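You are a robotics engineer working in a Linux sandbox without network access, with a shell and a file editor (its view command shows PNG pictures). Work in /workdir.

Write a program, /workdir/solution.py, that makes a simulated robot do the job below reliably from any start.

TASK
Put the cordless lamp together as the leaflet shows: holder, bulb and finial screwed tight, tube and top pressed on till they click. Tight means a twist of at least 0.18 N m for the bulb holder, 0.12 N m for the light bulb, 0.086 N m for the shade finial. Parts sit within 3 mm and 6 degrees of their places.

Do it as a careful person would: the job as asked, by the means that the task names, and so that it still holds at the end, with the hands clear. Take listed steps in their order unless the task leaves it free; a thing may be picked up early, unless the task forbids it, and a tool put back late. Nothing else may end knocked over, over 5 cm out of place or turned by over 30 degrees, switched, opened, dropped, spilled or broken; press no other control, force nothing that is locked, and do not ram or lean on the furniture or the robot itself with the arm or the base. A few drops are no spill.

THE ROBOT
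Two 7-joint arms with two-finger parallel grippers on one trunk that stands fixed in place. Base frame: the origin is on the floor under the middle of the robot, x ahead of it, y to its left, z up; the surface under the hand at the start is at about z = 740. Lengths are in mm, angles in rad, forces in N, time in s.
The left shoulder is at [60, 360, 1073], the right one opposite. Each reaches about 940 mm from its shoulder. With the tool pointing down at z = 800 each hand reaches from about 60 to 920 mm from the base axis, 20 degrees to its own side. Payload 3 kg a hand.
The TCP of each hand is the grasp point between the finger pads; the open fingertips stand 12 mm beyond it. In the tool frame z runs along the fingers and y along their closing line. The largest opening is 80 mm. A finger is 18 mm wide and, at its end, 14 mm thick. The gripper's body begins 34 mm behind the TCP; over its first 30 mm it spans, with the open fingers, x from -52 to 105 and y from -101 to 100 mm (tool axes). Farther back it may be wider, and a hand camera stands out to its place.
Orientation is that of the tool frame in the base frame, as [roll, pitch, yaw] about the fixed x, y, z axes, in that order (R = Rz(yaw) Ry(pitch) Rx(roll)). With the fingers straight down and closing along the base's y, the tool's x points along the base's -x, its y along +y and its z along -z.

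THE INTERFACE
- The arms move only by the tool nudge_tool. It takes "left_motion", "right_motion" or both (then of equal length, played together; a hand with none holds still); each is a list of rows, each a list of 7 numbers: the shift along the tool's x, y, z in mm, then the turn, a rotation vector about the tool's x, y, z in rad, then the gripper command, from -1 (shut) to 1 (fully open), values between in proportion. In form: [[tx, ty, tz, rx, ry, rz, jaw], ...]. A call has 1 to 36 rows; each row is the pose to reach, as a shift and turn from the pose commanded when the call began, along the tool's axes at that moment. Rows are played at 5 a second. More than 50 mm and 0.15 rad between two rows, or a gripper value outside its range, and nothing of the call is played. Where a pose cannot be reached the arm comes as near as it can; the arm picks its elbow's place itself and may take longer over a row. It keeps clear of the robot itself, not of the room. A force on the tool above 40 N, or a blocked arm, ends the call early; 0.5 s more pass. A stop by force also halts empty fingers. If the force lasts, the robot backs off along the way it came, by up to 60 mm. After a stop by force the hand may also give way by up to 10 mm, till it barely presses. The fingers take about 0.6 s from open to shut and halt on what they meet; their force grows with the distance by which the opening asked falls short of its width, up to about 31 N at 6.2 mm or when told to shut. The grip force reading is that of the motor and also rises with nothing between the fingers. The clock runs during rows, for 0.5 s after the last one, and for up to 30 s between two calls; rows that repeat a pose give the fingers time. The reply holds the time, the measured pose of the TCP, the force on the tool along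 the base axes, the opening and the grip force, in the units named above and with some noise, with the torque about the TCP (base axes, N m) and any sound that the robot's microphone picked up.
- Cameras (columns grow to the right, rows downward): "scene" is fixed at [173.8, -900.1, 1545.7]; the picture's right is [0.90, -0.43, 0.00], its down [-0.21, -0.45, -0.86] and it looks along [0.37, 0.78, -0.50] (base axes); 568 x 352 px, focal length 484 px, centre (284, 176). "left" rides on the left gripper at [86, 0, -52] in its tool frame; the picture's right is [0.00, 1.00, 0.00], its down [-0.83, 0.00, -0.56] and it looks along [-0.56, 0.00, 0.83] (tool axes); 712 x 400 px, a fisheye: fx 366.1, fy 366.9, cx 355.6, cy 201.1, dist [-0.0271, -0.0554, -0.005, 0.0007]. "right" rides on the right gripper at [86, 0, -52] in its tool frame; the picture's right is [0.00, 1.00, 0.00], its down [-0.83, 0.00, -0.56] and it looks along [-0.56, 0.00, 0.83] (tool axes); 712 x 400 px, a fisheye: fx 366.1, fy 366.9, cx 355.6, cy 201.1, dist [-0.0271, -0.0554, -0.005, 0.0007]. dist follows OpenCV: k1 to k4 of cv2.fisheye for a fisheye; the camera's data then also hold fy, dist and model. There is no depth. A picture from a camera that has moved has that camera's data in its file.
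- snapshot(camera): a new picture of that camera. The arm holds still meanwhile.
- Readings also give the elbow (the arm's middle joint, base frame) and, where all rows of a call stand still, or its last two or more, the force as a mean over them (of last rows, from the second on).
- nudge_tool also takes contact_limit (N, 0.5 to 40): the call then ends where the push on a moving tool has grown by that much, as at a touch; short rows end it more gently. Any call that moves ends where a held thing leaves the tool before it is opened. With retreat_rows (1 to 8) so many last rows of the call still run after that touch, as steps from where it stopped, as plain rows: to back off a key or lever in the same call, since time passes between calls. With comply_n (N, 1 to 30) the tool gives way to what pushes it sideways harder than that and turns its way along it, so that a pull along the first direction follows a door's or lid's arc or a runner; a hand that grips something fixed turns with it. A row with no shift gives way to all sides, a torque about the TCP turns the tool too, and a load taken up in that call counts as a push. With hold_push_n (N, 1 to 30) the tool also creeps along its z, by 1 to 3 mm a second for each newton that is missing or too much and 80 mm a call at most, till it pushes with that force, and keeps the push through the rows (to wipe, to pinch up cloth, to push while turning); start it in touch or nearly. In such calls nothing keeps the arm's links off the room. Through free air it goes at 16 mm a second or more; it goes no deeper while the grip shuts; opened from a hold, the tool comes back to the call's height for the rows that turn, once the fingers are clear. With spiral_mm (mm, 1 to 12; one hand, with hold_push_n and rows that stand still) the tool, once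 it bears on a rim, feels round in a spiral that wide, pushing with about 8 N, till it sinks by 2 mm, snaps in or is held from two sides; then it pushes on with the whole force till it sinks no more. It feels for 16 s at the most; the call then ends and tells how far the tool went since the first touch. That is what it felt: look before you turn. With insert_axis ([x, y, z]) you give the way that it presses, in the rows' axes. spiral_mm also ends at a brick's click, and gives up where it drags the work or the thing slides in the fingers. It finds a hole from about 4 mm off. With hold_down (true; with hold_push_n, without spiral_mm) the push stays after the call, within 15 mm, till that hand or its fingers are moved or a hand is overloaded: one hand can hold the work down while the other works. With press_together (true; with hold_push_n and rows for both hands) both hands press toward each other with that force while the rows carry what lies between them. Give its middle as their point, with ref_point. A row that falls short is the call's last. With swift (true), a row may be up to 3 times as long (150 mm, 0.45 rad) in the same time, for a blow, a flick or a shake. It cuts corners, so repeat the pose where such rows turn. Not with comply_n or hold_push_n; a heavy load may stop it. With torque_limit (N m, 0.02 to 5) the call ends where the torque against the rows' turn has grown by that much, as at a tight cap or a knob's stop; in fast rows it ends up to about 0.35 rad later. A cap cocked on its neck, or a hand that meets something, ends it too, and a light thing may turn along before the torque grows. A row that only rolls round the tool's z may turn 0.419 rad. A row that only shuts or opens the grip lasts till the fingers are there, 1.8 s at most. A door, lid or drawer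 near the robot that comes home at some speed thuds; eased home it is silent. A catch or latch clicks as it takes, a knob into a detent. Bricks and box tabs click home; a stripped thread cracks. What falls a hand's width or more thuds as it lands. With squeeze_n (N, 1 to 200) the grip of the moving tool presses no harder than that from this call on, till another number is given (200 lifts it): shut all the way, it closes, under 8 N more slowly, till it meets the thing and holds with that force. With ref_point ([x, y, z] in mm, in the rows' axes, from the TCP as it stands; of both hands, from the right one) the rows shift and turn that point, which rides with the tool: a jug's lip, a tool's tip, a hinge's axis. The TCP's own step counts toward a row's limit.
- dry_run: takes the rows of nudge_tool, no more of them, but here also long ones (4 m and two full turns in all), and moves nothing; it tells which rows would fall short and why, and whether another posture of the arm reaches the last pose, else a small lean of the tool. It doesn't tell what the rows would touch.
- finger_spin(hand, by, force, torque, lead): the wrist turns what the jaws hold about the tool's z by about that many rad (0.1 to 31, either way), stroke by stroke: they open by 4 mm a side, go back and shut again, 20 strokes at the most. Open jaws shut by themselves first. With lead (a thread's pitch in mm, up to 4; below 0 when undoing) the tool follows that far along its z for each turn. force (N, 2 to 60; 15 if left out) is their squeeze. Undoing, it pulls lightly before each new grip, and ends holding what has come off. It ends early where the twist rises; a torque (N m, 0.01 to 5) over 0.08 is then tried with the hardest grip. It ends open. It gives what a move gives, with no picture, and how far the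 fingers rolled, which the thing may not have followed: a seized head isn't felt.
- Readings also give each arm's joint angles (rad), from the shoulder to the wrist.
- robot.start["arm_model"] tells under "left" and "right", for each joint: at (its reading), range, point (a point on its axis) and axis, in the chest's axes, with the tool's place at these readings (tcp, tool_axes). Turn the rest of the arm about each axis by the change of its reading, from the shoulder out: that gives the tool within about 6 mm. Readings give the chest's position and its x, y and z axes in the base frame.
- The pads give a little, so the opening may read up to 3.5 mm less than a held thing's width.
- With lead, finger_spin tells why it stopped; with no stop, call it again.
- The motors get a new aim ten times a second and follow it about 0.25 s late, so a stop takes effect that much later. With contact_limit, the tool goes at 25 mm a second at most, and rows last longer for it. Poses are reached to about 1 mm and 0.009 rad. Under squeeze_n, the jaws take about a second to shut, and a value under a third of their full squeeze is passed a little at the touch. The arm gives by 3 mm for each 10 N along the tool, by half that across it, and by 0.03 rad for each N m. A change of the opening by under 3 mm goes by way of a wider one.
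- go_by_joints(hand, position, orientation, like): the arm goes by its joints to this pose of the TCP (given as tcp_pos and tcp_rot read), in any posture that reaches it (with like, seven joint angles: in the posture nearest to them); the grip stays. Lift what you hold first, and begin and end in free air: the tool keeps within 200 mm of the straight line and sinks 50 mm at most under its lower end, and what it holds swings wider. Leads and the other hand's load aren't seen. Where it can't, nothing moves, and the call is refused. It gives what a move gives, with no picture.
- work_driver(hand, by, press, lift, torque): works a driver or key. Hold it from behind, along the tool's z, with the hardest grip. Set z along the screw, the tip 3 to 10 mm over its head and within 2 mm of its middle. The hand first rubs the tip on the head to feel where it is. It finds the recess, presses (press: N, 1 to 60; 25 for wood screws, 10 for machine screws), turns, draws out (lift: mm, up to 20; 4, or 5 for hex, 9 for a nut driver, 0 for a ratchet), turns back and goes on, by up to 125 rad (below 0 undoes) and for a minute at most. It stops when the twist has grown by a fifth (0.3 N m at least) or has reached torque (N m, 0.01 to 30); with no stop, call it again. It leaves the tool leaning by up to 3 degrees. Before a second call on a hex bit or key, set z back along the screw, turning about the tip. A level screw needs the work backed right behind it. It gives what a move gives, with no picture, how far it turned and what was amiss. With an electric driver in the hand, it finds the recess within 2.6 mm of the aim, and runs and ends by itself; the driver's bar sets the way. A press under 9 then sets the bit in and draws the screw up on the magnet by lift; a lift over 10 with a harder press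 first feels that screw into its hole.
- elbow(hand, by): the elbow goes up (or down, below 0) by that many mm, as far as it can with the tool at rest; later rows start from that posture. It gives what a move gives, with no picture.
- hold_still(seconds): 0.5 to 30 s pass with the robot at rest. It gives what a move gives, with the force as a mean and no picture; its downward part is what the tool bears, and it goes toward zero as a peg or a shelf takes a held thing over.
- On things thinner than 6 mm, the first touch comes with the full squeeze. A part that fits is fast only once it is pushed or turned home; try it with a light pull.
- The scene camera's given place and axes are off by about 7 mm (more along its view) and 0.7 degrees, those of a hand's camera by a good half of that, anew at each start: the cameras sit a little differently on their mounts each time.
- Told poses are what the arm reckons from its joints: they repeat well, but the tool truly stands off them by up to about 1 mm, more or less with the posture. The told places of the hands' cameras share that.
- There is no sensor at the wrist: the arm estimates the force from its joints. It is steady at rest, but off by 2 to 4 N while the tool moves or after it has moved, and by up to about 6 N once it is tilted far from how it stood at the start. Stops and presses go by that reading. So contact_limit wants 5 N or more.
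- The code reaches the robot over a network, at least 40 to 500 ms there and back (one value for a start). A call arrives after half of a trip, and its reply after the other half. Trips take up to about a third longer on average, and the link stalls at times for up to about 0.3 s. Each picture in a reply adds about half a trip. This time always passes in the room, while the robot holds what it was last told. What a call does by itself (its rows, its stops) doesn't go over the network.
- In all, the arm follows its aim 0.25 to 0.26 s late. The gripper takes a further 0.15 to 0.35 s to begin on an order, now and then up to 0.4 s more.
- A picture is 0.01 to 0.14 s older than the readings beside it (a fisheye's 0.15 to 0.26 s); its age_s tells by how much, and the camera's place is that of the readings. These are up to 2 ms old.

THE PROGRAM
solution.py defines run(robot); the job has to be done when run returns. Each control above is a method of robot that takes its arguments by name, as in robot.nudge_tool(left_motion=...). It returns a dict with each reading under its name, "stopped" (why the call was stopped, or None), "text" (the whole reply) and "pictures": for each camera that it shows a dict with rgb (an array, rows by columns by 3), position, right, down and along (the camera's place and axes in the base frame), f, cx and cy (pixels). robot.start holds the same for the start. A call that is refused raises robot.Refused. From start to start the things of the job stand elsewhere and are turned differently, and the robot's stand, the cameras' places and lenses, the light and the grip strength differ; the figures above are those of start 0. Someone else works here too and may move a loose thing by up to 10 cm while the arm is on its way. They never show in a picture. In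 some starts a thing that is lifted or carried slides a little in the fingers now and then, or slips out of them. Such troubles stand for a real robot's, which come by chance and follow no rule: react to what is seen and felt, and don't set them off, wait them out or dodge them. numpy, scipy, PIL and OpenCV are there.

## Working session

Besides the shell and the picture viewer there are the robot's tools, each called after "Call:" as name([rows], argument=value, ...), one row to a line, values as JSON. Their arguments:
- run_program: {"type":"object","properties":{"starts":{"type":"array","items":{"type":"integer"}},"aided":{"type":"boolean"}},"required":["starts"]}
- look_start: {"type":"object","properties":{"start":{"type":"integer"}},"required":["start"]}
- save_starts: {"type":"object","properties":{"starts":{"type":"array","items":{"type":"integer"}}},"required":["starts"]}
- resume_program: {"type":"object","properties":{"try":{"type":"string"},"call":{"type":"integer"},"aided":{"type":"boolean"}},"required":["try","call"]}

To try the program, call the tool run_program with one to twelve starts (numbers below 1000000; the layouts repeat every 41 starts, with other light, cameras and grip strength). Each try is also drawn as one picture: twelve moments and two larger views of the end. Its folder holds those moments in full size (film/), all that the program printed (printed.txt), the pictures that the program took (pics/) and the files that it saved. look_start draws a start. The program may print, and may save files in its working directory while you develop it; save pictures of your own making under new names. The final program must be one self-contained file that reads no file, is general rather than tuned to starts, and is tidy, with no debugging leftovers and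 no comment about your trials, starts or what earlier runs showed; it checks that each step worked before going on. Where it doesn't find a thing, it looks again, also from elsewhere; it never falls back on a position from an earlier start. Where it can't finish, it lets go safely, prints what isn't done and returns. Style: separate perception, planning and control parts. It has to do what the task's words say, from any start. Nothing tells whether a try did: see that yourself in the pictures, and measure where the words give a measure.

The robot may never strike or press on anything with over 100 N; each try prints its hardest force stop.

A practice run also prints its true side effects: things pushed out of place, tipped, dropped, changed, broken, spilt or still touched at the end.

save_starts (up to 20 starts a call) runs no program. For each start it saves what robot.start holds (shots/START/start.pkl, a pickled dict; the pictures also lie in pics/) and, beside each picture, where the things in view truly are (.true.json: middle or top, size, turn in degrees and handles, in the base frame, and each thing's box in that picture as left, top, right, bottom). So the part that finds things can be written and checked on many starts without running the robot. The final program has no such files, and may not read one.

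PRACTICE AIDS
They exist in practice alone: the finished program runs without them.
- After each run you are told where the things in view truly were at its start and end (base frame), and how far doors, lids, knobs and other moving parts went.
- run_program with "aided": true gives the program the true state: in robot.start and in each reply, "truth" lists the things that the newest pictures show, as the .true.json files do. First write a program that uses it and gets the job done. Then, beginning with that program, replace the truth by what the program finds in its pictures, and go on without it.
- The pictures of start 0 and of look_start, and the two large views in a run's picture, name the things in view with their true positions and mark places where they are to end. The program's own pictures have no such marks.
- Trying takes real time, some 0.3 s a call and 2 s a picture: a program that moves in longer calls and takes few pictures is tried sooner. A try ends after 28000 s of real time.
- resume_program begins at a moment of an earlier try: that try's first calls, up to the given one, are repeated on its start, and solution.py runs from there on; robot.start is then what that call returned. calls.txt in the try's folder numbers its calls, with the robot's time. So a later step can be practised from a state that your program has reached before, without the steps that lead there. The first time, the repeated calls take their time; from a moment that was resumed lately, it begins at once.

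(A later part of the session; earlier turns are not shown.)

```bash
cd /workdir; cat src/a_parts.py src/b_percep.py
```

```text
"""Puts the cordless lamp together with two arms and their hand cameras.

Lengths are in mm, angles in rad, places in the robot's base frame. The file has four parts:
the catalogue of the lamp's parts, perception, planning and control.
"""
import contextlib
import functools
import itertools
from dataclasses import dataclass, field, replace

import cv2
import numpy as np
from scipy import ndimage, optimize, spatial
from scipy.spatial.transform import Rotation

TABLE = 740.0
UP = np.array([0.0, 0.0, 1.0])
SIDES = ("left", "right")


def unit(v):
    return v / (np.linalg.norm(v, axis=-1, keepdims=True) + 1e-12)


def turned(vector):
    return Rotation.from_rotvec(vector).as_matrix()


def frame_about(axis):
    """Three orthonormal rows, the last of which is the axis."""
    first = unit(np.cross([0.0, 1.0, 0.0] if abs(axis[1]) < 0.9 else [1.0, 0.0, 0.0], axis))
    return np.array([first, np.cross(axis, first), axis])


def wrapped(angle):
    return (angle + np.pi) % (2 * np.pi) - np.pi


def ramp(value, zero_at, one_at):
    return np.clip((value - zero_at) / (one_at - zero_at), 0.0, 1.0)


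# ======================================================================================
# The lamp's parts
# ======================================================================================

@dataclass(eq=False)
class Part:
    """A body of revolution. Its own heights count from its underside, along its axis."""
    name: str
    colour: str
    solids: list            # convex pieces from the bottom up, each a list of (radius, height)
    rims: list = ()         # circles inside the outline: (radius, height, +1 on top or -1 underneath)
    mark: tuple = None      # the patch by which it is spotted: colour, height, radius
    leans: tuple = (90,)    # the angles in degrees at which it can lie after a fall
    grip: float = 0.0       # the height at which it is gripped
    width: float = 0.0      # what the gripper reads when it holds it there
    fixing: str = "loose"   # loose, screw or click
    brink: float = 0.0      # heights of its underside over the table: where it bears if it misses its hole,
    lands: float = 0.0      # how far it is lowered,
    seat: float = 0.0       # and where it sits in the finished lamp
    pitch: float = 0.0      # of its thread
    tight: float = 0.0      # the twist in N m that counts as tight

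    def __post_init__(self):
        self.solids = [np.array(solid, float) for solid in self.solids]
        self.profile = np.vstack(self.solids)
        self.radius, self.height = self.profile.max(axis=0)
        levels = np.arange(0.25, self.height, 0.5)
        radii = np.max([np.interp(levels, solid[:, 1], solid[:, 0], 0, 0) for solid in self.solids], axis=0)
        self.middle = float(np.average(levels, weights=radii ** 2))
        tops = {levels[radii > radius - 5].max() + 0.5: radius for radius in np.arange(self.radius, 0, -5)[::-1]}
        self.terraces = [(radius, top) for top, radius in tops.items()]       # cylinders that together hold it
        self.flat = self.height < self.radius
        self.mark = self.mark or (self.colour, self.middle, self.radius)

    def extent(self, height, angle):
        """How far it reaches from a point of its axis, in a direction at that angle to the axis."""
        radii, heights = self.profile.T
        return float(np.max(radii * abs(np.sin(angle)) + (heights - height) * np.cos(angle)))

    def rest_height(self, lean):
        """The height of its middle over the table when its axis leans by that much."""
        return self.extent(self.middle, np.pi - lean)


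FOOT = Part("lamp foot", "brass", [[(61, 0), (61, 9), (55, 13), (40, 18), (20, 22)], [(4.8, 22), (4.4, 152)]],
            leans=(), grip=126, width=9)
SEAT = Part("seat disc", "brass", [[(26.9, 0), (26.9, 8.4), (24, 10.5), (12, 13)]], [(6.1, 13, 1), (6.1, 0, -1)],
            leans=(90, 180), grip=14, width=52, brink=152.5, lands=108, seat=22)
VASE = Part("pear vase", "teal", [[(19, 0), (25, 7), (27.2, 17), (24.6, 30), (19, 45), (13.6, 57)]],
            [(5.4, 57, 1), (5.4, 0, -1)], leans=(46, 108, 180), grip=25, width=55.5, brink=152.5, lands=98, seat=35)
RING = Part("spacer ring", "brass", [[(16.4, 0), (16.4, 10), (15.5, 11)]], [(6.1, 11, 1), (6.1, 0, -1)],
            grip=14, width=32.4, brink=152.5, lands=108, seat=93)
BEAD = Part("round bead", "blue", [[(11, 0), (16, 5), (19, 11), (19.8, 17), (19, 23), (16, 29), (11, 34)]],
            [(5.3, 33, 1), (5.3, 1, -1)], leans=(48, 67, 90), grip=17, width=40, brink=152.5, lands=106, seat=104)
DISH = Part("gallery dish", "brass", [[(28.6, 0), (28.9, 13.3)]], [(5.8, 3.6, 1), (5.8, 0, -1)],
            leans=(90, 180), grip=14, width=58, brink=152.5, lands=138, seat=138)
HOLDER = Part("bulb holder", "black", [[(13.5, 0), (13.5, 31)]], [(7, 31, 1), (5, 0, -1)], leans=(90, 180),
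              grip=26, width=27, fixing="screw", brink=152.5, lands=146, seat=142, pitch=1.3, tight=0.18)
BULB = Part("light bulb", "white",
            [[(6.2, 0), (6.2, 12)], [(9.7, 12), (14.7, 22), (17.3, 33), (17.3, 43), (14.4, 52), (9, 58), (1, 61)]],
            mark=("bright", 54, 13), leans=(76, 92),
            grip=42, width=33, fixing="screw", brink=174, lands=168, seat=161.3, pitch=2.8, tight=0.12)
TUBE = Part("opal tube", "white", [[(25, 0), (25, 89.5)]], [(21.2, 89.5, 1), (21.2, 0, -1)], mark=("dark", 89.5, 18),
            grip=75, width=49.2, fixing="click", brink=151.5, lands=143, seat=142)
TOP = Part("studded top", "brass",
           [[(20.7, 0), (20.7, 6.5)], [(25.6, 6.5), (25.6, 13.3), (23.5, 16.5)], [(2.7, 16.5), (2.7, 43.5)]],
           leans=(128, 180), grip=15, width=50.6, fixing="click", brink=232, lands=226, seat=225)
SHADE = Part("lamp shade", "beige", [[(85, 0), (65.8, 99.5)], [(11.1, 90), (11.1, 107.7)]],
             [(62.8, 99.5, 1), (3.8, 107.7, 1)], mark=("brass", 106, 13), leans=(),
             grip=110, width=21, brink=179, lands=152, seat=152)
FINIAL = Part("shade finial", "brass", [[(11.4, 0), (11.5, 13), (8.8, 20), (4.5, 25), (1, 27.6)]], [(3, 0, -1)],
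              grip=18, width=23, fixing="screw", brink=269.3, lands=266.3, seat=260, pitch=1.0, tight=0.086)
ORDER = (SEAT, VASE, RING, BEAD, DISH, HOLDER, BULB, TUBE, TOP, SHADE, FINIAL)


@functools.cache
def lamp_with(count):
    """The shape of the lamp once so many parts are on its foot."""
    base, rod = FOOT.solids
    solids = [base] + [solid + [0, part.seat] for part in ORDER[:count] for solid in part.solids]
    if HOLDER not in ORDER[:count]:
        solids.append(np.maximum(rod, [0, solids[-1][-1, 1]]))
    return Part("lamp", "brass", solids, mark=FOOT.mark)


@dataclass
class Pose:
    """Where a part is: the middle of its underside, and its axis."""
    base: np.ndarray
    axis: np.ndarray = field(default_factory=UP.copy)

    def at(self, height):
        return self.base + height * self.axis

    @property
    def lean(self):
        return float(np.arccos(np.clip(self.axis[2], -1.0, 1.0)))

    @property
    def lies(self):
        """Whether it is on its side: neither upright nor upside down."""
        return 0 < self.lean < 3

    @property
    def heading(self):
        return float(np.arctan2(self.axis[1], self.axis[0]))


def standing(xy, height=0.0):
    return Pose(np.array([xy[0], xy[1], TABLE + height]))


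def resting(part, xy, heading, lean):
    """The pose of a part that rests on the table with its middle over xy."""
    axis = np.array([np.sin(lean) * np.cos(heading), np.sin(lean) * np.sin(heading), np.cos(lean)])
    return Pose(np.array([xy[0], xy[1], TABLE + part.rest_height(lean)]) - part.middle * axis, axis)


# ======================================================================================
# Perception
# ======================================================================================

def told_place(data):
    return np.array(data["position"], float), np.array([data["right"], data["down"], data["along"]], float)


class Lens:
    """What is learnt about one hand's camera: its error on the mount, and the table's tint."""

    def __init__(self, data, tcp, tool_axes):
        position, axes = told_place(data)
        self.tcp, self.tool_axes = axes @ (tcp - position), axes @ tool_axes
        self.mount = np.zeros(6)        # shift and turn; like the tool's place, in the camera's axes
        self.tint = None
        self.sightings = []             # bearings of things that stand still
        self.centred = []               # points seen midway between the fingers


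class Picture:
    """A fisheye picture with its colour and edge measures."""

    def __init__(self, data, lens, opening):
        self.lens, self.data = lens, data
        self.told = position, axes = told_place(data)
        self.tcp, self.tool_axes = position + lens.tcp @ axes, axes.T @ lens.tool_axes
        self.colour = self._colour_against_table(data["rgb"])
        self.edges = self._edge_tensor()
        self.usable = self._usable(opening)

    def _colour_against_table(self, rgb):
        """Log brightness, redness and blueness, each nought on the table."""
        red, green, blue = cv2.split(np.log(cv2.GaussianBlur(rgb.astype(np.float32), (0, 0), 0.8) + 8))
        colour = np.dstack([green, red - green, blue - green])
        rows, columns = green.shape
        usual = np.median(colour[rows // 12:rows * 2 // 3:3, columns // 5:-columns // 5:3], axis=(0, 1))
        if self.lens.tint is None:
            self.lens.tint = usual[1:]
        return colour - np.array([usual[0], *self.lens.tint], np.float32)

    def _edge_tensor(self):
        weighted = self.colour * np.array([1.0, 3.0, 1.2], np.float32)
        dx, dy = (cv2.Sobel(weighted, -1, *order, scale=0.125) for order in ((1, 0), (0, 1)))
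        return np.dstack([(dx * dx - dy * dy).sum(axis=2), (2 * dx * dy).sum(axis=2)])

    def _usable(self, opening):
        """1 where neither the lens's rim nor a finger is seen."""
        mask = np.zeros(self.colour.shape[:2], np.uint8)
        cv2.circle(mask, (round(self.data["cx"]), round(self.data["cy"])), round(0.93 * self.data["f"]), 1, -1)
        mask[:2], mask[-2:] = 0, 0
        for side in (-1, 1):
            corners = [(x, side * (opening / 2 + y), z) for x in (-10, 10)
                       for y, z in ((2, 12), (16, 12), (4, -34), (42, -34))]
            outline = cv2.convexHull(self.pixels(self.tcp + np.array(corners) @ self.tool_axes.T).astype(np.int32))
            cv2.fillPoly(mask, [outline], 0)
            cv2.polylines(mask, [outline], True, 0, 5)
        return mask

    @property
    def eye(self):
        return mounted(self.told, self.lens.mount)[0]

    def in_camera(self, points):
        eye, axes = mounted(self.told, self.lens.mount)
        return (points - eye) @ axes.T

    def pixels(self, points):
        x, y, z = np.moveaxis(self.in_camera(points), -1, 0)
        off_axis = np.hypot(x, y) + 1e-9
        angle = np.minimum(np.arctan2(off_axis, z), 1.3)
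        scale = angle * np.polyval([*self.data["dist"][::-1], 1.0], angle * angle) / off_axis
        return np.stack([self.data["f"] * scale * x + self.data["cx"],
                         self.data["fy"] * scale * y + self.data["cy"]], axis=-1)

    def likeness(self, name, colour=None):
        """How far each pixel looks like a material, from 0 to 1."""
        bright, red, blue = np.moveaxis(self.colour if colour is None else colour, -1, 0)
        if name == "brass":
            return np.maximum(ramp(blue, -0.4, -0.65) * ramp(red, -0.1, 0.0), 0.7 * ramp(bright, 0.3, 0.45))
        if name == "teal":
            return ramp(red, -0.2, -0.4)
        if name == "blue":
            return ramp(blue, 0.22, 0.4) * ramp(red, 0.1, 0.0)
        if name == "black":
            return ramp(bright, -0.6, -0.95) * ramp(abs(blue), 0.4, 0.25) * ramp(red, -0.2, -0.1)
        if name == "white":
            return np.maximum(ramp(red, 0.02, 0.05), ramp(bright, 0.2, 0.3)) * ramp(blue, -0.3, -0.2)
        if name == "bright":
            return ramp(bright, 0.0, 0.8) * ramp(blue, -0.3, -0.2)
        if name == "dark":
            return ramp(bright, 0.1, -0.7) * ramp(abs(blue), 0.5, 0.35) * ramp(red, -0.2, -0.1)
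        if name == "paper":
            return ramp(bright + blue, -0.35, -0.1) * ramp(red, 0.03, 0.07)
        if name == "beige":
            return ramp(red, 0.02, 0.06) * ramp(blue, -0.06, -0.15) * ramp(blue, -0.7, -0.5)
        return ramp(red, 0.055, 0.035) * ramp(red, -0.2, -0.12) * ramp(abs(blue), 0.28, 0.2) * ramp(bright, -0.9, -0.7)


def mounted(told, mount):
    """A camera's place and axes, from the told ones and the error of its mount."""
    position, axes = told
    return position + mount[:3] @ axes, cv2.Rodrigues(mount[3:])[0] @ axes


def sample(image, pixels):
    """The image's values at an array of pixels that has two dimensions."""
    return cv2.remap(image, pixels.astype(np.float32), None, cv2.INTER_LINEAR)


# ---- outlines ------------------------------------------------------------------------

CIRCLE = np.array([(np.cos(a), np.sin(a), 0.0) for a in np.linspace(0, 2 * np.pi, 64, endpoint=False)])


def surface_points(profile):
    """Points on the circles of a profile, in the part's own axes."""
    return (profile[:, 0, None, None] * CIRCLE + profile[:, 1, None, None] * UP).reshape(-1, 3)


def contour(part, pose, eye, spacing):
    """The lines of a part as seen from the eye, a point every `spacing` rad of view.

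    Gives the points and their tangents, and for each whether it lies on the outer outline.
    """
    axes = frame_about(pose.axis)
    view = frame_about(unit(pose.at(part.height / 2) - eye))
    eye_height = (eye - pose.base) @ pose.axis

    def flat(points):
        seen = (points - eye) @ view.T
        return (seen[:, :2] / np.maximum(seen[:, 2:], 1.0)).astype(np.float32)

    def loop_round(local):
        points = pose.base + local @ axes
        corners = points[cv2.convexHull(flat(points), returnPoints=False)[:, 0]]
        corners = np.vstack([corners, corners[:1]])
        run = np.r_[0, np.cumsum(np.linalg.norm(np.diff(unit(corners - eye), axis=0), axis=1))]
        stations = np.linspace(0, run[-1], max(8, int(run[-1] / spacing)), endpoint=False)
        ahead, behind = (np.column_stack([np.interp(stations + step, run, c, period=run[-1]) for c in corners.T])
                         for step in (spacing / 4, -spacing / 4))
        return (ahead + behind) / 2, unit(ahead - behind), flat(corners)

    def within(points, border):
        sides, to_points = np.diff(border, axis=0), flat(points)[:, None] - border[:-1]
        return (sides[:, 0] * to_points[..., 1] - sides[:, 1] * to_points[..., 0] >= 0).all(axis=1)

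    loops = [loop_round(surface_points(solid)) for solid in part.solids]
    lines = []
    for i, (points, tangents, _) in enumerate(loops):
        shown, outer = np.ones(len(points), bool), np.ones(len(points), bool)
        for j, (_, _, border) in enumerate(loops):
            if j != i:
                overlaps = within(points, border)
                outer &= ~overlaps
                if (j > i) == (eye_height > part.solids[max(i, j)][0, 1]):
                    shown &= ~overlaps
        lines.append((points[shown], tangents[shown], outer[shown]))
    for radius, height, face in part.rims:
        if face * (eye_height - height) > 0.35 * np.linalg.norm(eye - pose.base):
            points, tangents, _ = loop_round(surface_points(np.array([[radius, height]], float)))
            lines.append((points, tangents, np.zeros(len(points), bool)))
    return (np.concatenate(column) for column in zip(*lines))


class Trace:
    """A part's contour laid over a picture, with the picture's edges across it."""
    STEP = 0.5

    def __init__(self, picture, part, pose):
        self.picture, self.part, self.pose = picture, part, pose
        size = (part.radius + part.height / 2) / np.linalg.norm(pose.at(part.height / 2) - picture.eye)
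        points, tangents, outer = contour(part, pose, picture.eye, np.clip(size / 12, 0.006, 0.014))
        pixels = picture.pixels(points)
        tangents = unit(picture.pixels(points + 0.2 * tangents) - pixels)
        seen = sample(picture.usable, pixels[None])[0] > 0
        self.share = seen.mean()
        self.points, self.pixels, self.outer = points[seen], pixels[seen], outer[seen]
        self.normals = tangents[seen, ::-1] * [1, -1]

    def shift_by(self, pose):
        """How far each point moves across the contour when the part takes another pose."""
        swing = turned(np.cross(self.pose.axis, pose.axis))
        moved = pose.base + (self.points - self.pose.base) @ swing.T
        return ((self.picture.pixels(moved) - self.pixels) * self.normals).sum(axis=1)

    def edges_within(self, reach):
        """Offsets across the contour, and for each point and offset the strength of an edge that peaks there."""
        steps = int(reach / self.STEP) + 2
        offsets = np.arange(-steps, steps + 1) * self.STEP
        across = self.pixels[:, None] + offsets[:, None] * self.normals[:, None]
        along = self.normals[:, None, ::-1] * [1, -1]
        tensor = sum(sample(self.picture.edges, across + k * along) for k in (-1, 0, 1)) / 3
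        nx, ny = self.normals.T[..., None]
        energy = tensor[..., 0] * (nx * nx - ny * ny) + tensor[..., 1] * 2 * nx * ny
        strength = ndimage.gaussian_filter1d(np.sqrt(np.maximum(energy, 0)), 1.0, axis=1)
        peaks = strength >= ndimage.maximum_filter1d(strength, 5, axis=1)
        peaks[:, [0, -1]] = False
        alike = self.picture.likeness(self.part.colour, sample(self.picture.colour, across))
        leaves_part = ramp(ndimage.convolve1d(alike, [-1, 0, 0, 0, 0, 0, 0, 0, 1], axis=1, mode="nearest"), 0.0, 0.5)
        fitting = np.where(self.outer[:, None], 0.55 + 0.45 * leaves_part, 0.7)
        return offsets, peaks * fitting * strength ** 2 / (strength ** 2 + 0.03 ** 2)

    def nearest_edges(self, reach=2.5):
        offsets, strength = self.edges_within(reach)
        best = (strength * np.exp(-0.5 * (offsets / (0.6 * reach)) ** 2)).argmax(axis=1)
        return offsets[best], strength[np.arange(len(best)), best]

    def support(self):
        """How well the picture bears out the contour, from 0 to 1."""
        offset, strength = self.nearest_edges()
        return float(np.mean(strength * np.exp(-0.5 * (offset / 1.2) ** 2)))

    def shows_hole(self):
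        """How much the brightness changes across the lines inside the outline, from 0 to 1."""
        pixels, normals = self.pixels[~self.outer], self.normals[~self.outer]
        if len(pixels) < 6:
            return 0.0
        inside, outside = sample(self.picture.colour, np.array([pixels - 1.5 * normals, pixels + 1.5 * normals]))
        return float(min(1.0, abs(np.mean(outside[:, 0] - inside[:, 0]))))

    def stands_out(self):
        """How far the part's colour lies just inside the outline, and not just outside it."""
        pixels, normals = self.pixels[self.outer], self.normals[self.outer]
        if not len(pixels):
            return 0.0
        depth = max(3.0, 0.15 * np.linalg.norm(pixels - pixels.mean(axis=0), axis=1).min())
        colours = sample(self.picture.colour, np.array([pixels - depth * normals, pixels + depth * normals]))
        inside, outside = self.picture.likeness(self.part.colour, colours)
        return float(inside.mean() * (1 - 0.7 * outside.mean()))


def fit(pictures, part, pose_of, spans):
    """Lays a part's contour on the pictures' edges.

    pose_of turns a few numbers into a pose; each is searched within its span about nought.
    Gives the best numbers and the traces there, or None if too little of the part is in view.
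    """
    spans = np.array(spans, float)
    values = np.zeros(len(spans))
    for attempt in range(5):
        traces = [Trace(picture, part, pose_of(values)) for picture in pictures]
        traces = [trace for trace in traces if trace.share > 0.2]
        if not traces:
            return None
        if attempt == 4:
            return values, traces
        nudged = [pose_of(values + step) for step in np.diag(spans) / 100]
        slopes = np.vstack([np.column_stack([100 * trace.shift_by(pose) for pose in nudged]) for trace in traces])
        if attempt < 2:
            values = values + spans * _best_on_grid(traces, slopes, 0.3 ** attempt)
        else:
            offset, strength = np.hstack([trace.nearest_edges() for trace in traces])
            weight = strength / (1 + (offset / 1.2) ** 2)
            normal = slopes.T @ (weight[:, None] * slopes) + 4 * np.eye(len(spans))
            values = values + spans * np.linalg.solve(normal, slopes.T @ (weight * offset) - 4 * values / spans)


def _best_on_grid(traces, slopes, share):
    """The step, as a share of the spans, that brings most contour points onto edges."""
    swings = share * np.percentile(abs(slopes), 90, axis=0)
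    counts = np.clip(np.ceil(swings), 1, 30 if len(swings) < 3 else 9).astype(int)
    grid = np.array(list(itertools.product(*(np.linspace(-share, share, 2 * n + 1) for n in counts))))
    found = [trace.edges_within(swings.sum() + 3) for trace in traces]
    offsets, strength = found[0][0], np.vstack([edges for _, edges in found])
    blur = max(1.0, 0.7 * (swings / counts).max()) / Trace.STEP
    taper = np.arange(-int(2 * blur), int(2 * blur) + 1)
    nearness = ndimage.grey_dilation(strength, structure=np.exp(-0.5 * (taper / blur) ** 2)[None] - 1)
    index = np.clip(np.rint((grid @ slopes.T - offsets[0]) / Trace.STEP).astype(int), 0, len(offsets) - 1)
    score = nearness[np.arange(len(slopes)), index].mean(axis=1)
    return grid[np.argmax(score - 0.02 * (grid ** 2).sum(axis=1) / share ** 2)]
```

```bash
cd /workdir; cat src/c_find.py; cat dev/exp_tube.py dev/hooks.py dev/core.py dev/data.py dev/build.py
```

```text
# ---- finding parts on the table ------------------------------------------------------

LIKELY = 0.33       # the least score at which something may be the part that is looked for
SURE = 0.42         # and at which a close look confirms it
CELL = 4.0
CORNER = np.array([200.0, -760.0])
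GRID = np.stack(np.meshgrid(CORNER[0] + CELL * np.arange(230), CORNER[1] + CELL * np.arange(410), indexing="ij"), -1)


def grid_at(height):
    return np.dstack([GRID, np.full(GRID.shape[:2], TABLE + height)])


def colour_map(pictures, colour, height):
    """For each cell of the grid, the share of the pictures that show that colour at that height."""
    votes, views = 0.0, 0.3
    for picture in pictures:
        pixels = picture.pixels(grid_at(height))
        seen = sample(picture.usable, pixels)
        votes, views = votes + seen * picture.likeness(colour, sample(picture.colour, pixels)), views + seen
    return votes / views


def likely_places(pictures, colour, height, radius, chance=lambda xy: 1.0):
    """The places where most pictures show a patch of that colour and size at that height, weighted by chance."""
    shares = colour_map(pictures, colour, height)
    patch, surround = (ndimage.gaussian_filter(shares, size * radius / CELL) for size in (0.7, 1.4))
    response = patch - surround
    peaks = (response == ndimage.maximum_filter(response, 5)) & (response > 0.03)
    weights = response[peaks] * [chance(xy) for xy in GRID[peaks]]
    return [GRID[peaks][i] for i in np.argsort(-weights)[:6] if weights[i] > 0]


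def quality(trace):
    return trace.support() * (0.5 + 0.5 * trace.stands_out())


def best_views(part, pose, pictures, count=4):
    """The nearest pictures that have most of the part in their frame."""
    points = pose.base + surface_points(part.profile)[::7] @ frame_about(pose.axis)
    framing = [picture for picture in pictures if sample(picture.usable, picture.pixels(points)[None]).mean() > 0.6]
    return sorted(framing, key=lambda picture: np.linalg.norm(picture.eye - pose.base))[:count]


def shifted(pose):
    return lambda step: Pose(pose.base + [step[0], step[1], 0.0], pose.axis)


@dataclass
class Find:
    """A part at a pose, and how well the pictures bear that out."""
    part: Part
    pose: Pose
    score: float = 0.0
    views: int = 0

    @property
    def xy(self):
        return self.pose.at(self.part.middle)[:2]


def fitted(pictures, part, pose_of, spans, measure=quality):
    """The best fit over the nearest views; the worst of three or more is let off, as things hide each other."""
    first = pose_of(np.zeros(len(spans)))
    result = fit(best_views(part, first, pictures), part, pose_of, spans)
    if result is None:
        return Find(part, first)
    scores = sorted(map(measure, result[1]))
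    score = float(np.mean(scores[len(scores) > 2:])) * (0.85 if len(scores) == 1 else 1.0)
    return Find(part, pose_of(result[0]), score, len(scores))


def roughly_placed(part, pictures):
    """Where a part stands, as far as cameras that are not yet calibrated agree on it."""
    finds = []
    for xy in likely_places(pictures, *part.mark):
        pose = standing(xy)
        views = [fitted([picture], part, shifted(pose), [14, 14]) for picture in best_views(part, pose, pictures)]
        views = sorted(views, key=lambda find: -find.score)[:3]
        if len(views) > 1:
            middle = np.median([find.xy for find in views], axis=0)
            agreeing = [find.score * ramp(np.linalg.norm(find.xy - middle), 16.0, 8.0) for find in views]
            finds.append(Find(part, standing(middle), float(np.mean(agreeing))))
    return max(finds, key=lambda find: find.score, default=None)


def find_standing(parts, pictures):
    """Shares out the things that stand on the table among the parts, so that the whole fits best."""
    finds = [fitted(pictures, part, shifted(standing(xy)), [11, 11])
             for part in parts for xy in likely_places(pictures, *part.mark)]
    finds = sorted((find for find in finds if find.score > LIKELY), key=lambda find: -find.score)
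    places, best = [], {}
    for find in finds:
        near = [i for i, other in enumerate(places) if overlap(find, other.part, other.xy)] or [len(places)]
        if near[0] == len(places):
            places.append(find)
        best.setdefault((near[0], parts.index(find.part)), find)
    scores = np.zeros((len(places), len(parts)))
    for pair, find in best.items():
        scores[pair] = find.score
    return [best[pair] for pair in zip(*optimize.linear_sum_assignment(scores, maximize=True)) if pair in best]


def overlap(find, part, xy):
    return np.linalg.norm(find.xy - xy) < 0.6 * (find.part.radius + part.radius)


def find_anyhow(part, pictures, chance):
    """Looks for one part, standing or fallen; chance(xy) tells how likely a place is, from 0 to 1."""
    def trial(xy, heading, lean, spans):
        def pose_of(step):
            step = np.r_[step, 0.0, 0.0]
            return resting(part, xy + step[:2], heading + step[2], lean + step[3])

        return fitted(pictures, part, pose_of, spans, lambda trace: quality(trace) + 0.3 * trace.shows_hole())

    finds = [trial(xy, 0.0, 0.0, [11, 11]) for xy in likely_places(pictures, *part.mark, chance)[:4]]
    for lean in np.radians(part.leans):
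        size, height = max(part.radius, part.height / 3), part.rest_height(lean)
        places = likely_places(pictures, part.colour, height, size, chance)[:2]
        if part.colour == "white":
            places += likely_places(pictures, "bright", height, size, chance)[:2]
        if lean > 3:
            finds += [trial(xy, 0.0, lean, [11, 11]) for xy in places]
            continue
        guesses = list(itertools.product(places, np.arange(12) * np.pi / 6))
        for spans in ([9, 9, 0.3], [9, 9, 0.3], [2, 2, 0.1, 0.15]):
            best = sorted((trial(*guess, lean, spans) for guess in guesses), key=lambda find: -find.score)[:3]
            guesses = [(find.xy, find.pose.heading + about) for find in best for about in (0, np.pi)]
        finds += best
    finds = [replace(find, score=find.score * chance(find.xy) ** 0.2) for find in finds if find.views > 1]
    finds = [find for find in finds if find.score > LIKELY]
    return max(finds, key=lambda find: find.score + 0.02 * (find.pose.lean == 0), default=None)


# ---- the lamp, and a part in the hand ------------------------------------------------

def find_lamp(count, pictures, near=None):
    """Where the lamp with so many parts stands; searched near a place, or else everywhere."""
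    lamp, best, place = lamp_with(count), 0.3, None
    for xy in likely_places(pictures, *lamp.mark)[:3] if near is None else [near]:
        result = fit(best_views(lamp, standing(xy), pictures), lamp, shifted(standing(xy)), [10, 10])
        support = np.mean([trace.support() for trace in result[1]]) if result else 0.0
        if support > best:
            best, place = support, xy + result[0]
    return place


def lamp_is_at(count, picture, xy):
    """Whether a picture in which a held part hides some of the lamp still shows it at that place."""
    return fitted([picture], lamp_with(count), shifted(standing(xy)), [5, 5], Trace.support).score > 0.2


def height_on_lamp(part, lamp_xy, pictures):
    """The height of a part's underside on the lamp, or None if it is not seen there."""
    def lifted(height):
        return lambda step: standing(lamp_xy + step[:2], height + step[2])

    finds = [fitted(pictures, part, lifted(part.seat + over), [1.5, 1.5, 7], Trace.support) for over in (0, 9)]
    best = max(finds, key=lambda find: find.score)
    return best.pose.base[2] - TABLE if best.score > 0.26 else None


def depth_in_hand(picture, part, base, axis):
    """How much farther along the fingers a held part seems to be than at base (in the tool's axes).

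    As the part is midway between the fingers, its bearing is kept for the calibration of the camera.
    """
    def slid(step):
        return Pose(picture.tcp + picture.tool_axes @ (base + [0.0, *step]), picture.tool_axes @ axis)

    result = fit([picture], part, slid, [2.5, 8])
    if result is None:
        return 0.0
    trace = result[1][0]
    if trace.support() > 0.45:
        height = np.mean((trace.points - trace.pose.base) @ trace.pose.axis)
        picture.lens.centred.append(trace.picture.in_camera(trace.pose.at(height)))
    return result[0][1]


# ---- everything else in the room -----------------------------------------------------

LEAFLET_WIDTH, LEAFLET_HEIGHT, LEAFLET_DEPTH = 420.0, 265.0, 193.0       # the depth is that of its stand
LEAFLET_SLOPE = 2.0


def by_leaflet(places, aside, back):
    """Points on the table near a leaflet; a place is the middle of its lower edge and its turn."""
    x, y, turn = np.moveaxis(places, -1, 0)[..., None]
    cos, sin = np.cos(turn), np.sin(turn)
    return np.stack([x + back * cos - aside * sin, y + back * sin + aside * cos], axis=-1)


def find_leaflet(pictures):
    """The place at which the most paper lies just inside the leaflet's edges and the least outside, or None."""
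    papers = [picture.likeness("paper") for picture in pictures]

    def border(places, inset):
        aside = np.r_[np.linspace(-180, 180, 12), np.repeat([-1, 1], 6) * (LEAFLET_WIDTH / 2 - inset)]
        heights = np.r_[np.full(12, inset), np.tile(np.linspace(25, 150, 6), 2)]
        under = by_leaflet(places, aside, heights / LEAFLET_SLOPE)
        return np.dstack([under, np.broadcast_to(TABLE + heights, under.shape[:2])])

    def contrast(places, inset):
        total, views = 0.0, 0.5
        for picture, paper in zip(pictures, papers):
            inside, outside = (picture.pixels(border(places, by)) for by in (inset, -inset))
            seen = sample(picture.usable, inside) * sample(picture.usable, outside)
            total, views = total + seen * (sample(paper, inside) - sample(paper, outside)), views + seen
        return np.mean(total / views, axis=1)

    places = np.array(list(itertools.product(range(600, 1100, 24), range(-400, 600, 24), (-0.15, 0.0, 0.15))))
    for step in (24, 12, 6, 4):
        scores = contrast(places, step)
        best = places[np.argmax(scores)]
        places = best + np.array(list(itertools.product(range(-3, 4), repeat=3))) * [step / 3, step / 3, step / 600]
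    return best if scores.max() > 0.25 else None


def leaflet_posts(place):
    """Upright posts (x, y, radius, top) that fill a leaflet and its stand."""
    aside, back = np.meshgrid(np.linspace(-1, 1, 31) * (LEAFLET_WIDTH / 2 - 2), np.arange(0, LEAFLET_DEPTH, 10))
    tops = TABLE + np.minimum(LEAFLET_SLOPE * (back.ravel() + CELL), LEAFLET_HEIGHT)
    return np.column_stack([by_leaflet(place, aside.ravel(), back.ravel()), np.full(tops.size, CELL), tops])


def clutter_posts(pictures, known):
    """Upright posts (x, y, radius, top) round whatever is neither table nor a known part with its pose."""
    levels = np.array([0, 12, 25, 45, 70, 100, 150])
    clear, blocked = np.zeros((len(levels), *GRID.shape[:2]), bool), np.zeros(GRID.shape[:2], bool)
    for picture in pictures:
        telling = picture.usable.copy()
        for part, pose in known:
            for solid in part.solids:
                points = pose.base + surface_points(solid + [6, 0]) @ frame_about(pose.axis)
                cv2.fillPoly(telling, [cv2.convexHull(picture.pixels(points).astype(np.int32))], 0)
        table = cv2.medianBlur((picture.likeness("table") > 0.4).astype(np.uint8), 5) * telling
        blocked |= sample(telling - table, picture.pixels(grid_at(0))) > 0
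        clear |= [sample(table, picture.pixels(grid_at(level))) > 0 for level in levels]
    taken = ndimage.binary_opening(blocked & ~clear[0], iterations=2)
    taken[:np.argmax(clear[0].mean(axis=1) > 0.4) + 20] = False        # the floor before the table's edge
    taken &= GRID[..., 0] > 410                                        # the robot's own shadow
    place = find_leaflet(pictures)
    leaflet = np.zeros((0, 4)) if place is None else leaflet_posts(place)
    taken[taken] = spatial.KDTree(leaflet[:, :2]).query(GRID[taken])[0] > 20
    tops = np.where(clear.any(axis=0), levels[clear.argmax(axis=0)], 200) * taken
    tops = ndimage.maximum_filter(ndimage.median_filter(tops, 5), 3)
    tops[ndimage.grey_opening(tops, 25) == 200] = 600                  # walls
    border = taken & ~ndimage.binary_erosion(taken, iterations=2, border_value=1)
    sparse = [(np.indices(taken.shape) % step == 0).all(axis=0) for step in (2, 4)]
    chosen = (border & sparse[0]) | (taken & sparse[1] & (tops < 600))
    return np.vstack([leaflet, np.column_stack([GRID[chosen], np.full(chosen.sum(), CELL), TABLE + tops[chosen]])])


# ---- calibration ---------------------------------------------------------------------

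def note_sightings(part, pose, pictures, landmark, span):
    """Keeps the bearings of a standing part for the calibration of the cameras."""
    for picture in best_views(part, pose, pictures, len(pictures)):
        result = fit([picture], part, shifted(pose), [span, span])
        if result and result[1][0].share > 0.7 and quality(result[1][0]) > 0.42:
            trace = result[1][0]
            height = trace.points[:, 2].mean() - TABLE
            bearing = unit(picture.in_camera(np.r_[trace.pose.base[:2], TABLE + height]))
            picture.lens.sightings.append((landmark, trace.pose.base[:2], height, picture.told, bearing))


def calibrate(lenses):
    """Finds the cameras' errors on their mounts from things that were seen from several places."""
    starts = {landmark: xy for lens in lenses for landmark, xy, *_ in lens.sightings}
    number = {landmark: i for i, landmark in enumerate(starts)}
    spread = np.array([3.5, 3.5, 3.5, 0.005, 0.005, 0.005])
    tables = []
    for lens in lenses:
        rows = [(number[landmark], height, *told, bearing) for landmark, _, height, told, bearing in lens.sightings]
        tables.append([np.array(column) for column in zip(*rows)])

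    def misfit(values):
        mounts, places = values[:6 * len(lenses)].reshape(-1, 6), values[6 * len(lenses):].reshape(-1, 2)
        errors = [mounts.ravel()]
        for lens, mount, table in zip(lenses, mounts * spread, tables):
            centred = np.reshape(lens.centred, (-1, 3)) @ turned(mount[3:]) + mount[:3]
            errors.append((centred - lens.tcp) @ lens.tool_axes[:, 1] / 0.25)
            if table:
                index, height, position, axes, bearing = table
                seen = np.einsum("nij,nj->ni", axes, np.column_stack([places[index], TABLE + height]) - position)
                seen = (seen - mount[:3]) @ turned(mount[3:]).T
                distance = np.linalg.norm(seen, axis=1, keepdims=True)
                errors.append(((seen - distance * bearing) / np.hypot(0.5, 0.0015 * distance)).ravel())
        return np.concatenate(errors)

    first = np.concatenate([lens.mount / spread for lens in lenses] + list(starts.values()))
    values = optimize.least_squares(misfit, first, loss="soft_l1", f_scale=1.5).x
    for lens, mount in zip(lenses, values[:6 * len(lenses)].reshape(-1, 6)):
        lens.mount = mount * spread


def calibrate_on_table(pictures, lenses):
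    """A first calibration, on the parts that are not easily taken for each other."""
    for part in (FOOT, VASE, RING, BEAD, HOLDER, BULB, TUBE, FINIAL):
        find = roughly_placed(part, pictures)
        if find and find.score > LIKELY:
            note_sightings(part, find.pose, pictures, part, 12)
    calibrate(lenses)
    for lens in lenses:
        lens.sightings.clear()

_AX=[UP.copy()]
_look=Arm.look
def _lk(self):
    p=_look(self); sc=_JOB[0].scene; q=sc.loose.get(TUBE)
    _LOG[-1].update(tint=self.lens.tint.copy(),axis=_AX[0].copy(),pose=q and (q.base.copy(),q.axis.copy()),phase=_AX[-1] if len(_AX)>1 else '',
                    hold=self.hold and (self.hold.base.copy(),self.hold.axis.copy()))
    return p
Arm.look=_lk
def _lay(job,rs):
    sc=job.scene; pl=job.planner; plans=[]
    for cost,limb,stance,hold in pl.grasps(sc,TUBE):
        if abs(stance.tilt)>0.6:
            spot=pl.free_spot(sc,TUBE,limb); tilt=hold.slant-np.copysign(np.pi/2,hold.slant); posts=sc.posts(spot,without=(TUBE,))
            for yaw in limb.yaws(spot,step=np.pi/6):
                c=limb.cost(hold.on_table(spot,yaw,tilt),hold.opening,posts)+hold.shortfall(tilt)
                if c<np.inf: plans.append(Plan(cost+c+2*rs.rand(),limb,stance,hold,spot,yaw,tilt))
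    plan=job.feasible(sorted(plans,key=lambda p:p.cost))
    job.take(plan); hold=plan.limb.hold
    _AX[0]=hold.on_table(plan.spot,plan.yaw,plan.tilt).axes@hold.axis
    job.set_down(plan.limb,plan.spot,plan.yaw,plan.tilt)
    _p('LAID',_AX[0],_s(sc.loose.get(TUBE)),_t(TUBE))
def _sides(job):
    sc=job.scene; pose=sc.loose[TUBE]; mid=pose.at(TUBE.middle); posts=sc.posts(mid,without=(TUBE,))
    def views(arm,yaw):
        return [Stance(np.r_[pose.at(h)[:2],TABLE+72],yaw) for h in (0,TUBE.middle,TUBE.height)]
    c,arm,yaw=min(((sum(a.cost(s,80.,posts) for s in views(a,y)),a,y) for a in job.arms for y in a.yaws(mid,pose.heading+np.pi/2,np.pi)),key=lambda o:o[0],default=(np.inf,0,0))
    if c<np.inf:
        vs=views(arm,yaw); job.travel(arm,vs[0])
        for v in vs: arm.go(v); arm.look()
        job.withdraw(arm)
def _exp(robot):
    rs=np.random.RandomState(int(robot.start['right_tcp_pos'][0]))
    job=Job(robot); job.take_stock(); sc=job.scene
    _AX.append('lay'); _lay(job,rs)
    _AX.append('side'); _sides(job)
    pose=sc.loose[TUBE]
    if pose.axis@_AX[0]>0: sc.loose[TUBE]=Pose(pose.at(TUBE.height),-pose.axis)
    _AX.append('right'); job.carry_out(job.feasible(job.planner.shifting_plans(sc,TUBE)))
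    _AX[0]=-UP; _p('STOOD',_s(sc.loose.get(TUBE)),_t(TUBE))
    _AX.append('down')
    for k in range(2):
        plans=job.planner.shifting_plans(sc,TUBE)
        if k: 
            g=plans[0]; plans=[replace(g,grasp=replace(g.grasp,yaw=g.grasp.yaw-g.limb.winding*1.3))]+plans
            if g.limb.cost(plans[0].grasp,74.,sc.posts(g.grasp.point,without=(TUBE,)))>5: plans=plans[1:]
        job.carry_out(job.feasible(plans))

def _run(robot):
    try: _exp(robot)
    except Exception: _p(_tb.format_exc()); print('failed')


# ---------------- development instrumentation (not part of the solution) ----------------
import pickle as _pickle, time as _time, traceback as _tb, builtins as _b
np.set_printoptions(precision=1,suppress=True,linewidth=200)
_F=open('out.txt','w'); _LOG=[]; _STATE={}; _TRUTH={}; _DEPTH=[0]; _N=[0]
def _p(*a): _b.print('%6.1f #%d'%(_STATE.get('clock',0),_N[0]),' '*_DEPTH[0]*2,*a,file=_F,flush=True)
def _s(x):
    if isinstance(x,Part): return x.name
    if isinstance(x,Limb): return x.side
    if isinstance(x,Stance): return '<%s y%.0f t%.0f>'%(x.point,np.degrees(x.yaw),np.degrees(x.tilt))
    if isinstance(x,Pose): return '<%s lean %.0f head %.0f>'%(x.base,np.degrees(x.lean),np.degrees(x.heading))
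    if isinstance(x,Find): return '%s %s %.2f'%(x.part.name,_s(x.pose),x.score)
    if isinstance(x,Plan): return 'plan(%s %s c%.1f %s -> %s y%.0f t%.0f)'%(x.hold.part.name,x.limb.side,x.cost,_s(x.grasp),x.spot,np.degrees(x.yaw),np.degrees(x.tilt))
    if isinstance(x,(list,tuple)): return '[%d]'%len(x) if len(x)>3 or any(isinstance(i,(Picture,Plan)) for i in x) else '('+','.join(map(_s,x))+')'
    if isinstance(x,float): return '%.2f'%x
    if isinstance(x,(Picture,Job,Scene,dict)) or callable(x): return ''
    return str(x)
def _t(part):
    t=_TRUTH.get(part.name); return t and 'TRUTH %s z%s tilt%s'%(t['centre'][:2],t['foot_top_z'],t['tilt'])
def _wrap(owner,name,enter=True):
    f=owner[name] if isinstance(owner,dict) else getattr(owner,name)
    def g(*a,**k):
        args=' '.join(filter(None,map(_s,a)))
        if enter: _p('>',name,args); _DEPTH[0]+=1
        try: r=f(*a,**k)
        except Exception as e:
            _p('!',name,type(e).__name__,e); raise
        finally: _DEPTH[0]-=enter
        parts=[x for x in a if isinstance(x,Part)] or ([FOOT] if 'lamp' in name else [])
        if r is not None or not enter: _p('=',name,'' if enter else args,'->',_s(r),(_t(parts[0]) or '') if parts else '')
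        return r
    if isinstance(owner,dict): owner[name]=g
    else: setattr(owner,name,g)
for _n in ('install','carry_out','search','inspect_lamp','sighted','take','set_down','put_aside','mount','fasten','height_of','seat_again','insert','let_go','survey','bring_foot_in_reach'): _wrap(Job,_n)
for _n in ('find_anyhow','find_lamp','height_on_lamp','depth_in_hand'): _wrap(globals(),_n,False)
_JOB=[]; _init=Job.__init__
def _i(self,robot): _JOB.append(self); _init(self,robot)
Job.__init__=_i
class _Spy:
    def __init__(s,robot):
        s._r=robot; s.start=robot.start; s.Refused=robot.Refused; s._note(robot.start)
        for c in SIDES:
            if c not in robot.start['pictures']: robot.start['pictures'][c]=robot.snapshot(camera=c)['pictures'][c]
        for c,p in robot.start['pictures'].items(): _LOG.append(dict(p,tag='start',side=c,state=dict(_STATE),truth=robot.start.get('truth'),call=0))
    def _note(s,r):
        _STATE.update({k:v for k,v in r.items() if k not in('pictures','truth','arm_model')})
        for t in r.get('truth') or []: _TRUTH[t['name']]=t
    def __getattr__(s,name):
        def call(**k):
            _N[0]+=1
            try: r=getattr(s._r,name)(**k)
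            except s.Refused as e: _p('REFUSED',name,e); raise
            s._note(r)
            extra=[l[:150] for l in r['text'].split('\n') if not l.startswith(('clock','left_','right_','chest','stops so far','left joints','right joints','stopped in row','taken'))]
            if name=='snapshot':
                fr=[f.name for f in _tb.extract_stack() if f.name in('survey','sighted','take','mount','search','inspect_lamp')]
                _LOG.append(dict(r['pictures'][k['camera']],tag=' '.join(fr),side=k['camera'],state=dict(_STATE),truth=r.get('truth'),call=_N[0],mount=_JOB[0].arms[SIDES.index(k['camera'])].lens.mount.copy(),count=_JOB[0].scene.count))
            elif name=='dry_run': _p('.dry',r['text'][:400].replace('\n',' | '))
            else:
                h=k.get('hand') or ('left' if 'left_motion' in k else 'right'); o={a:b for a,b in k.items() if 'motion' not in a and a not in('hand','insert_axis','position','orientation','like')}
                _p('.',h[0],name if name!='nudge_tool' else len(k[h+'_motion']),o or '',np.array(r[h+'_tcp_pos']),'F',r[h+'_force'],'w',r[h+'_gripper_width'],r[h+'_grasp_force'],'j%.2f,%.2f,%.2f'%tuple(r[h+'_joint angles'][:3]),'e%d'%r[h+'_elbow'][1],'STOP:'+r['stopped'][:70] if r['stopped'] else '',extra or '')
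            return r
        return call
_run=run
def run(robot):
    try: _run(_Spy(robot))
    except Exception: _p(_tb.format_exc()); raise
    finally: _pickle.dump(_LOG,open('log.pkl','wb'))
import sys,glob
sys.path.insert(0,'/workdir/dev')
from data import *
from montage import montage
for _f in sorted(glob.glob('/workdir/src/[a-z]_*.py')): exec(compile(open(_f).read(),_f,'exec'))
np.set_printoptions(precision=2,suppress=True,linewidth=170)
PARTS={p.name:p for p in (FOOT,)+ORDER}
def pic_of(p,lenses):
    s=p['state'];h=p['side']
    q=Picture(p,lenses[h],s[h+'_gripper_width'])
    q.tag=p['tag'];q.side=h;q.truth={t['name']:t for t in p.get('truth') or []}
    return q
def overlay(tr,size=360,gamma=0.75,traces=None):
    pic=tr.picture; lo,hi=tr.pixels.min(0),tr.pixels.max(0); c=(lo+hi)/2; half=max(hi-lo)/2*1.15+6; k=size/(2*half)
    M=np.array([[k,0,size/2-k*c[0]],[0,k,size/2-k*c[1]]])
    im=cv2.warpAffine((255*(pic.data['rgb'][...,::-1]/255.)**gamma).astype('u1'),M,(size,size),flags=cv2.INTER_CUBIC)
    for t in traces or [tr]:
        for p,o in zip(t.pixels,t.outer):
            cv2.circle(im,tuple(np.rint((M[:,:2]@p+M[:,2])*8).astype(int)),8,(255,0,255) if o else (255,255,0),-1,cv2.LINE_AA,3)
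    return im
def on_table(xy): return lambda v: standing(np.array(xy[:2])+v)
def new_lenses(L):
    return {p['side']:Lens(p,np.array(p['state'][p['side']+'_tcp_pos']),Rotation.from_euler('xyz',p['state'][p['side']+'_tcp_rot']).as_matrix()) for p in L if p['tag']=='start' and p['side']!='scene'}
def lenses_for(r,L):
    M=pickle.load(open('/workdir/dev/mounts.pkl','rb'))[r]; out=new_lenses(L)
    for s in SIDES: out[s].mount,out[s].tint=M[s]
    return out
import pickle,glob,numpy as np,functools
RUNS=sorted(glob.glob('/workdir/runs/011_start*'))+sorted(glob.glob('/workdir/runs/012_start*'))
def load(r): return pickle.load(open(r+'/log.pkl','rb'))
def truth_of(pics):
    T={}
    for p in pics:
        for t in p.get('truth') or []: T.setdefault(t['name'],t)
    return T
import sys,glob
src=''.join(open(f).read() for f in sorted(glob.glob('/workdir/src/[a-z]_*.py')))
for extra in sys.argv[1:]: src+=open('/workdir/dev/%s.py'%extra).read()
compile(src,'solution.py','exec'); open('/workdir/solution.py','w').write(src); print(len(src.split('\n')),'lines')
```

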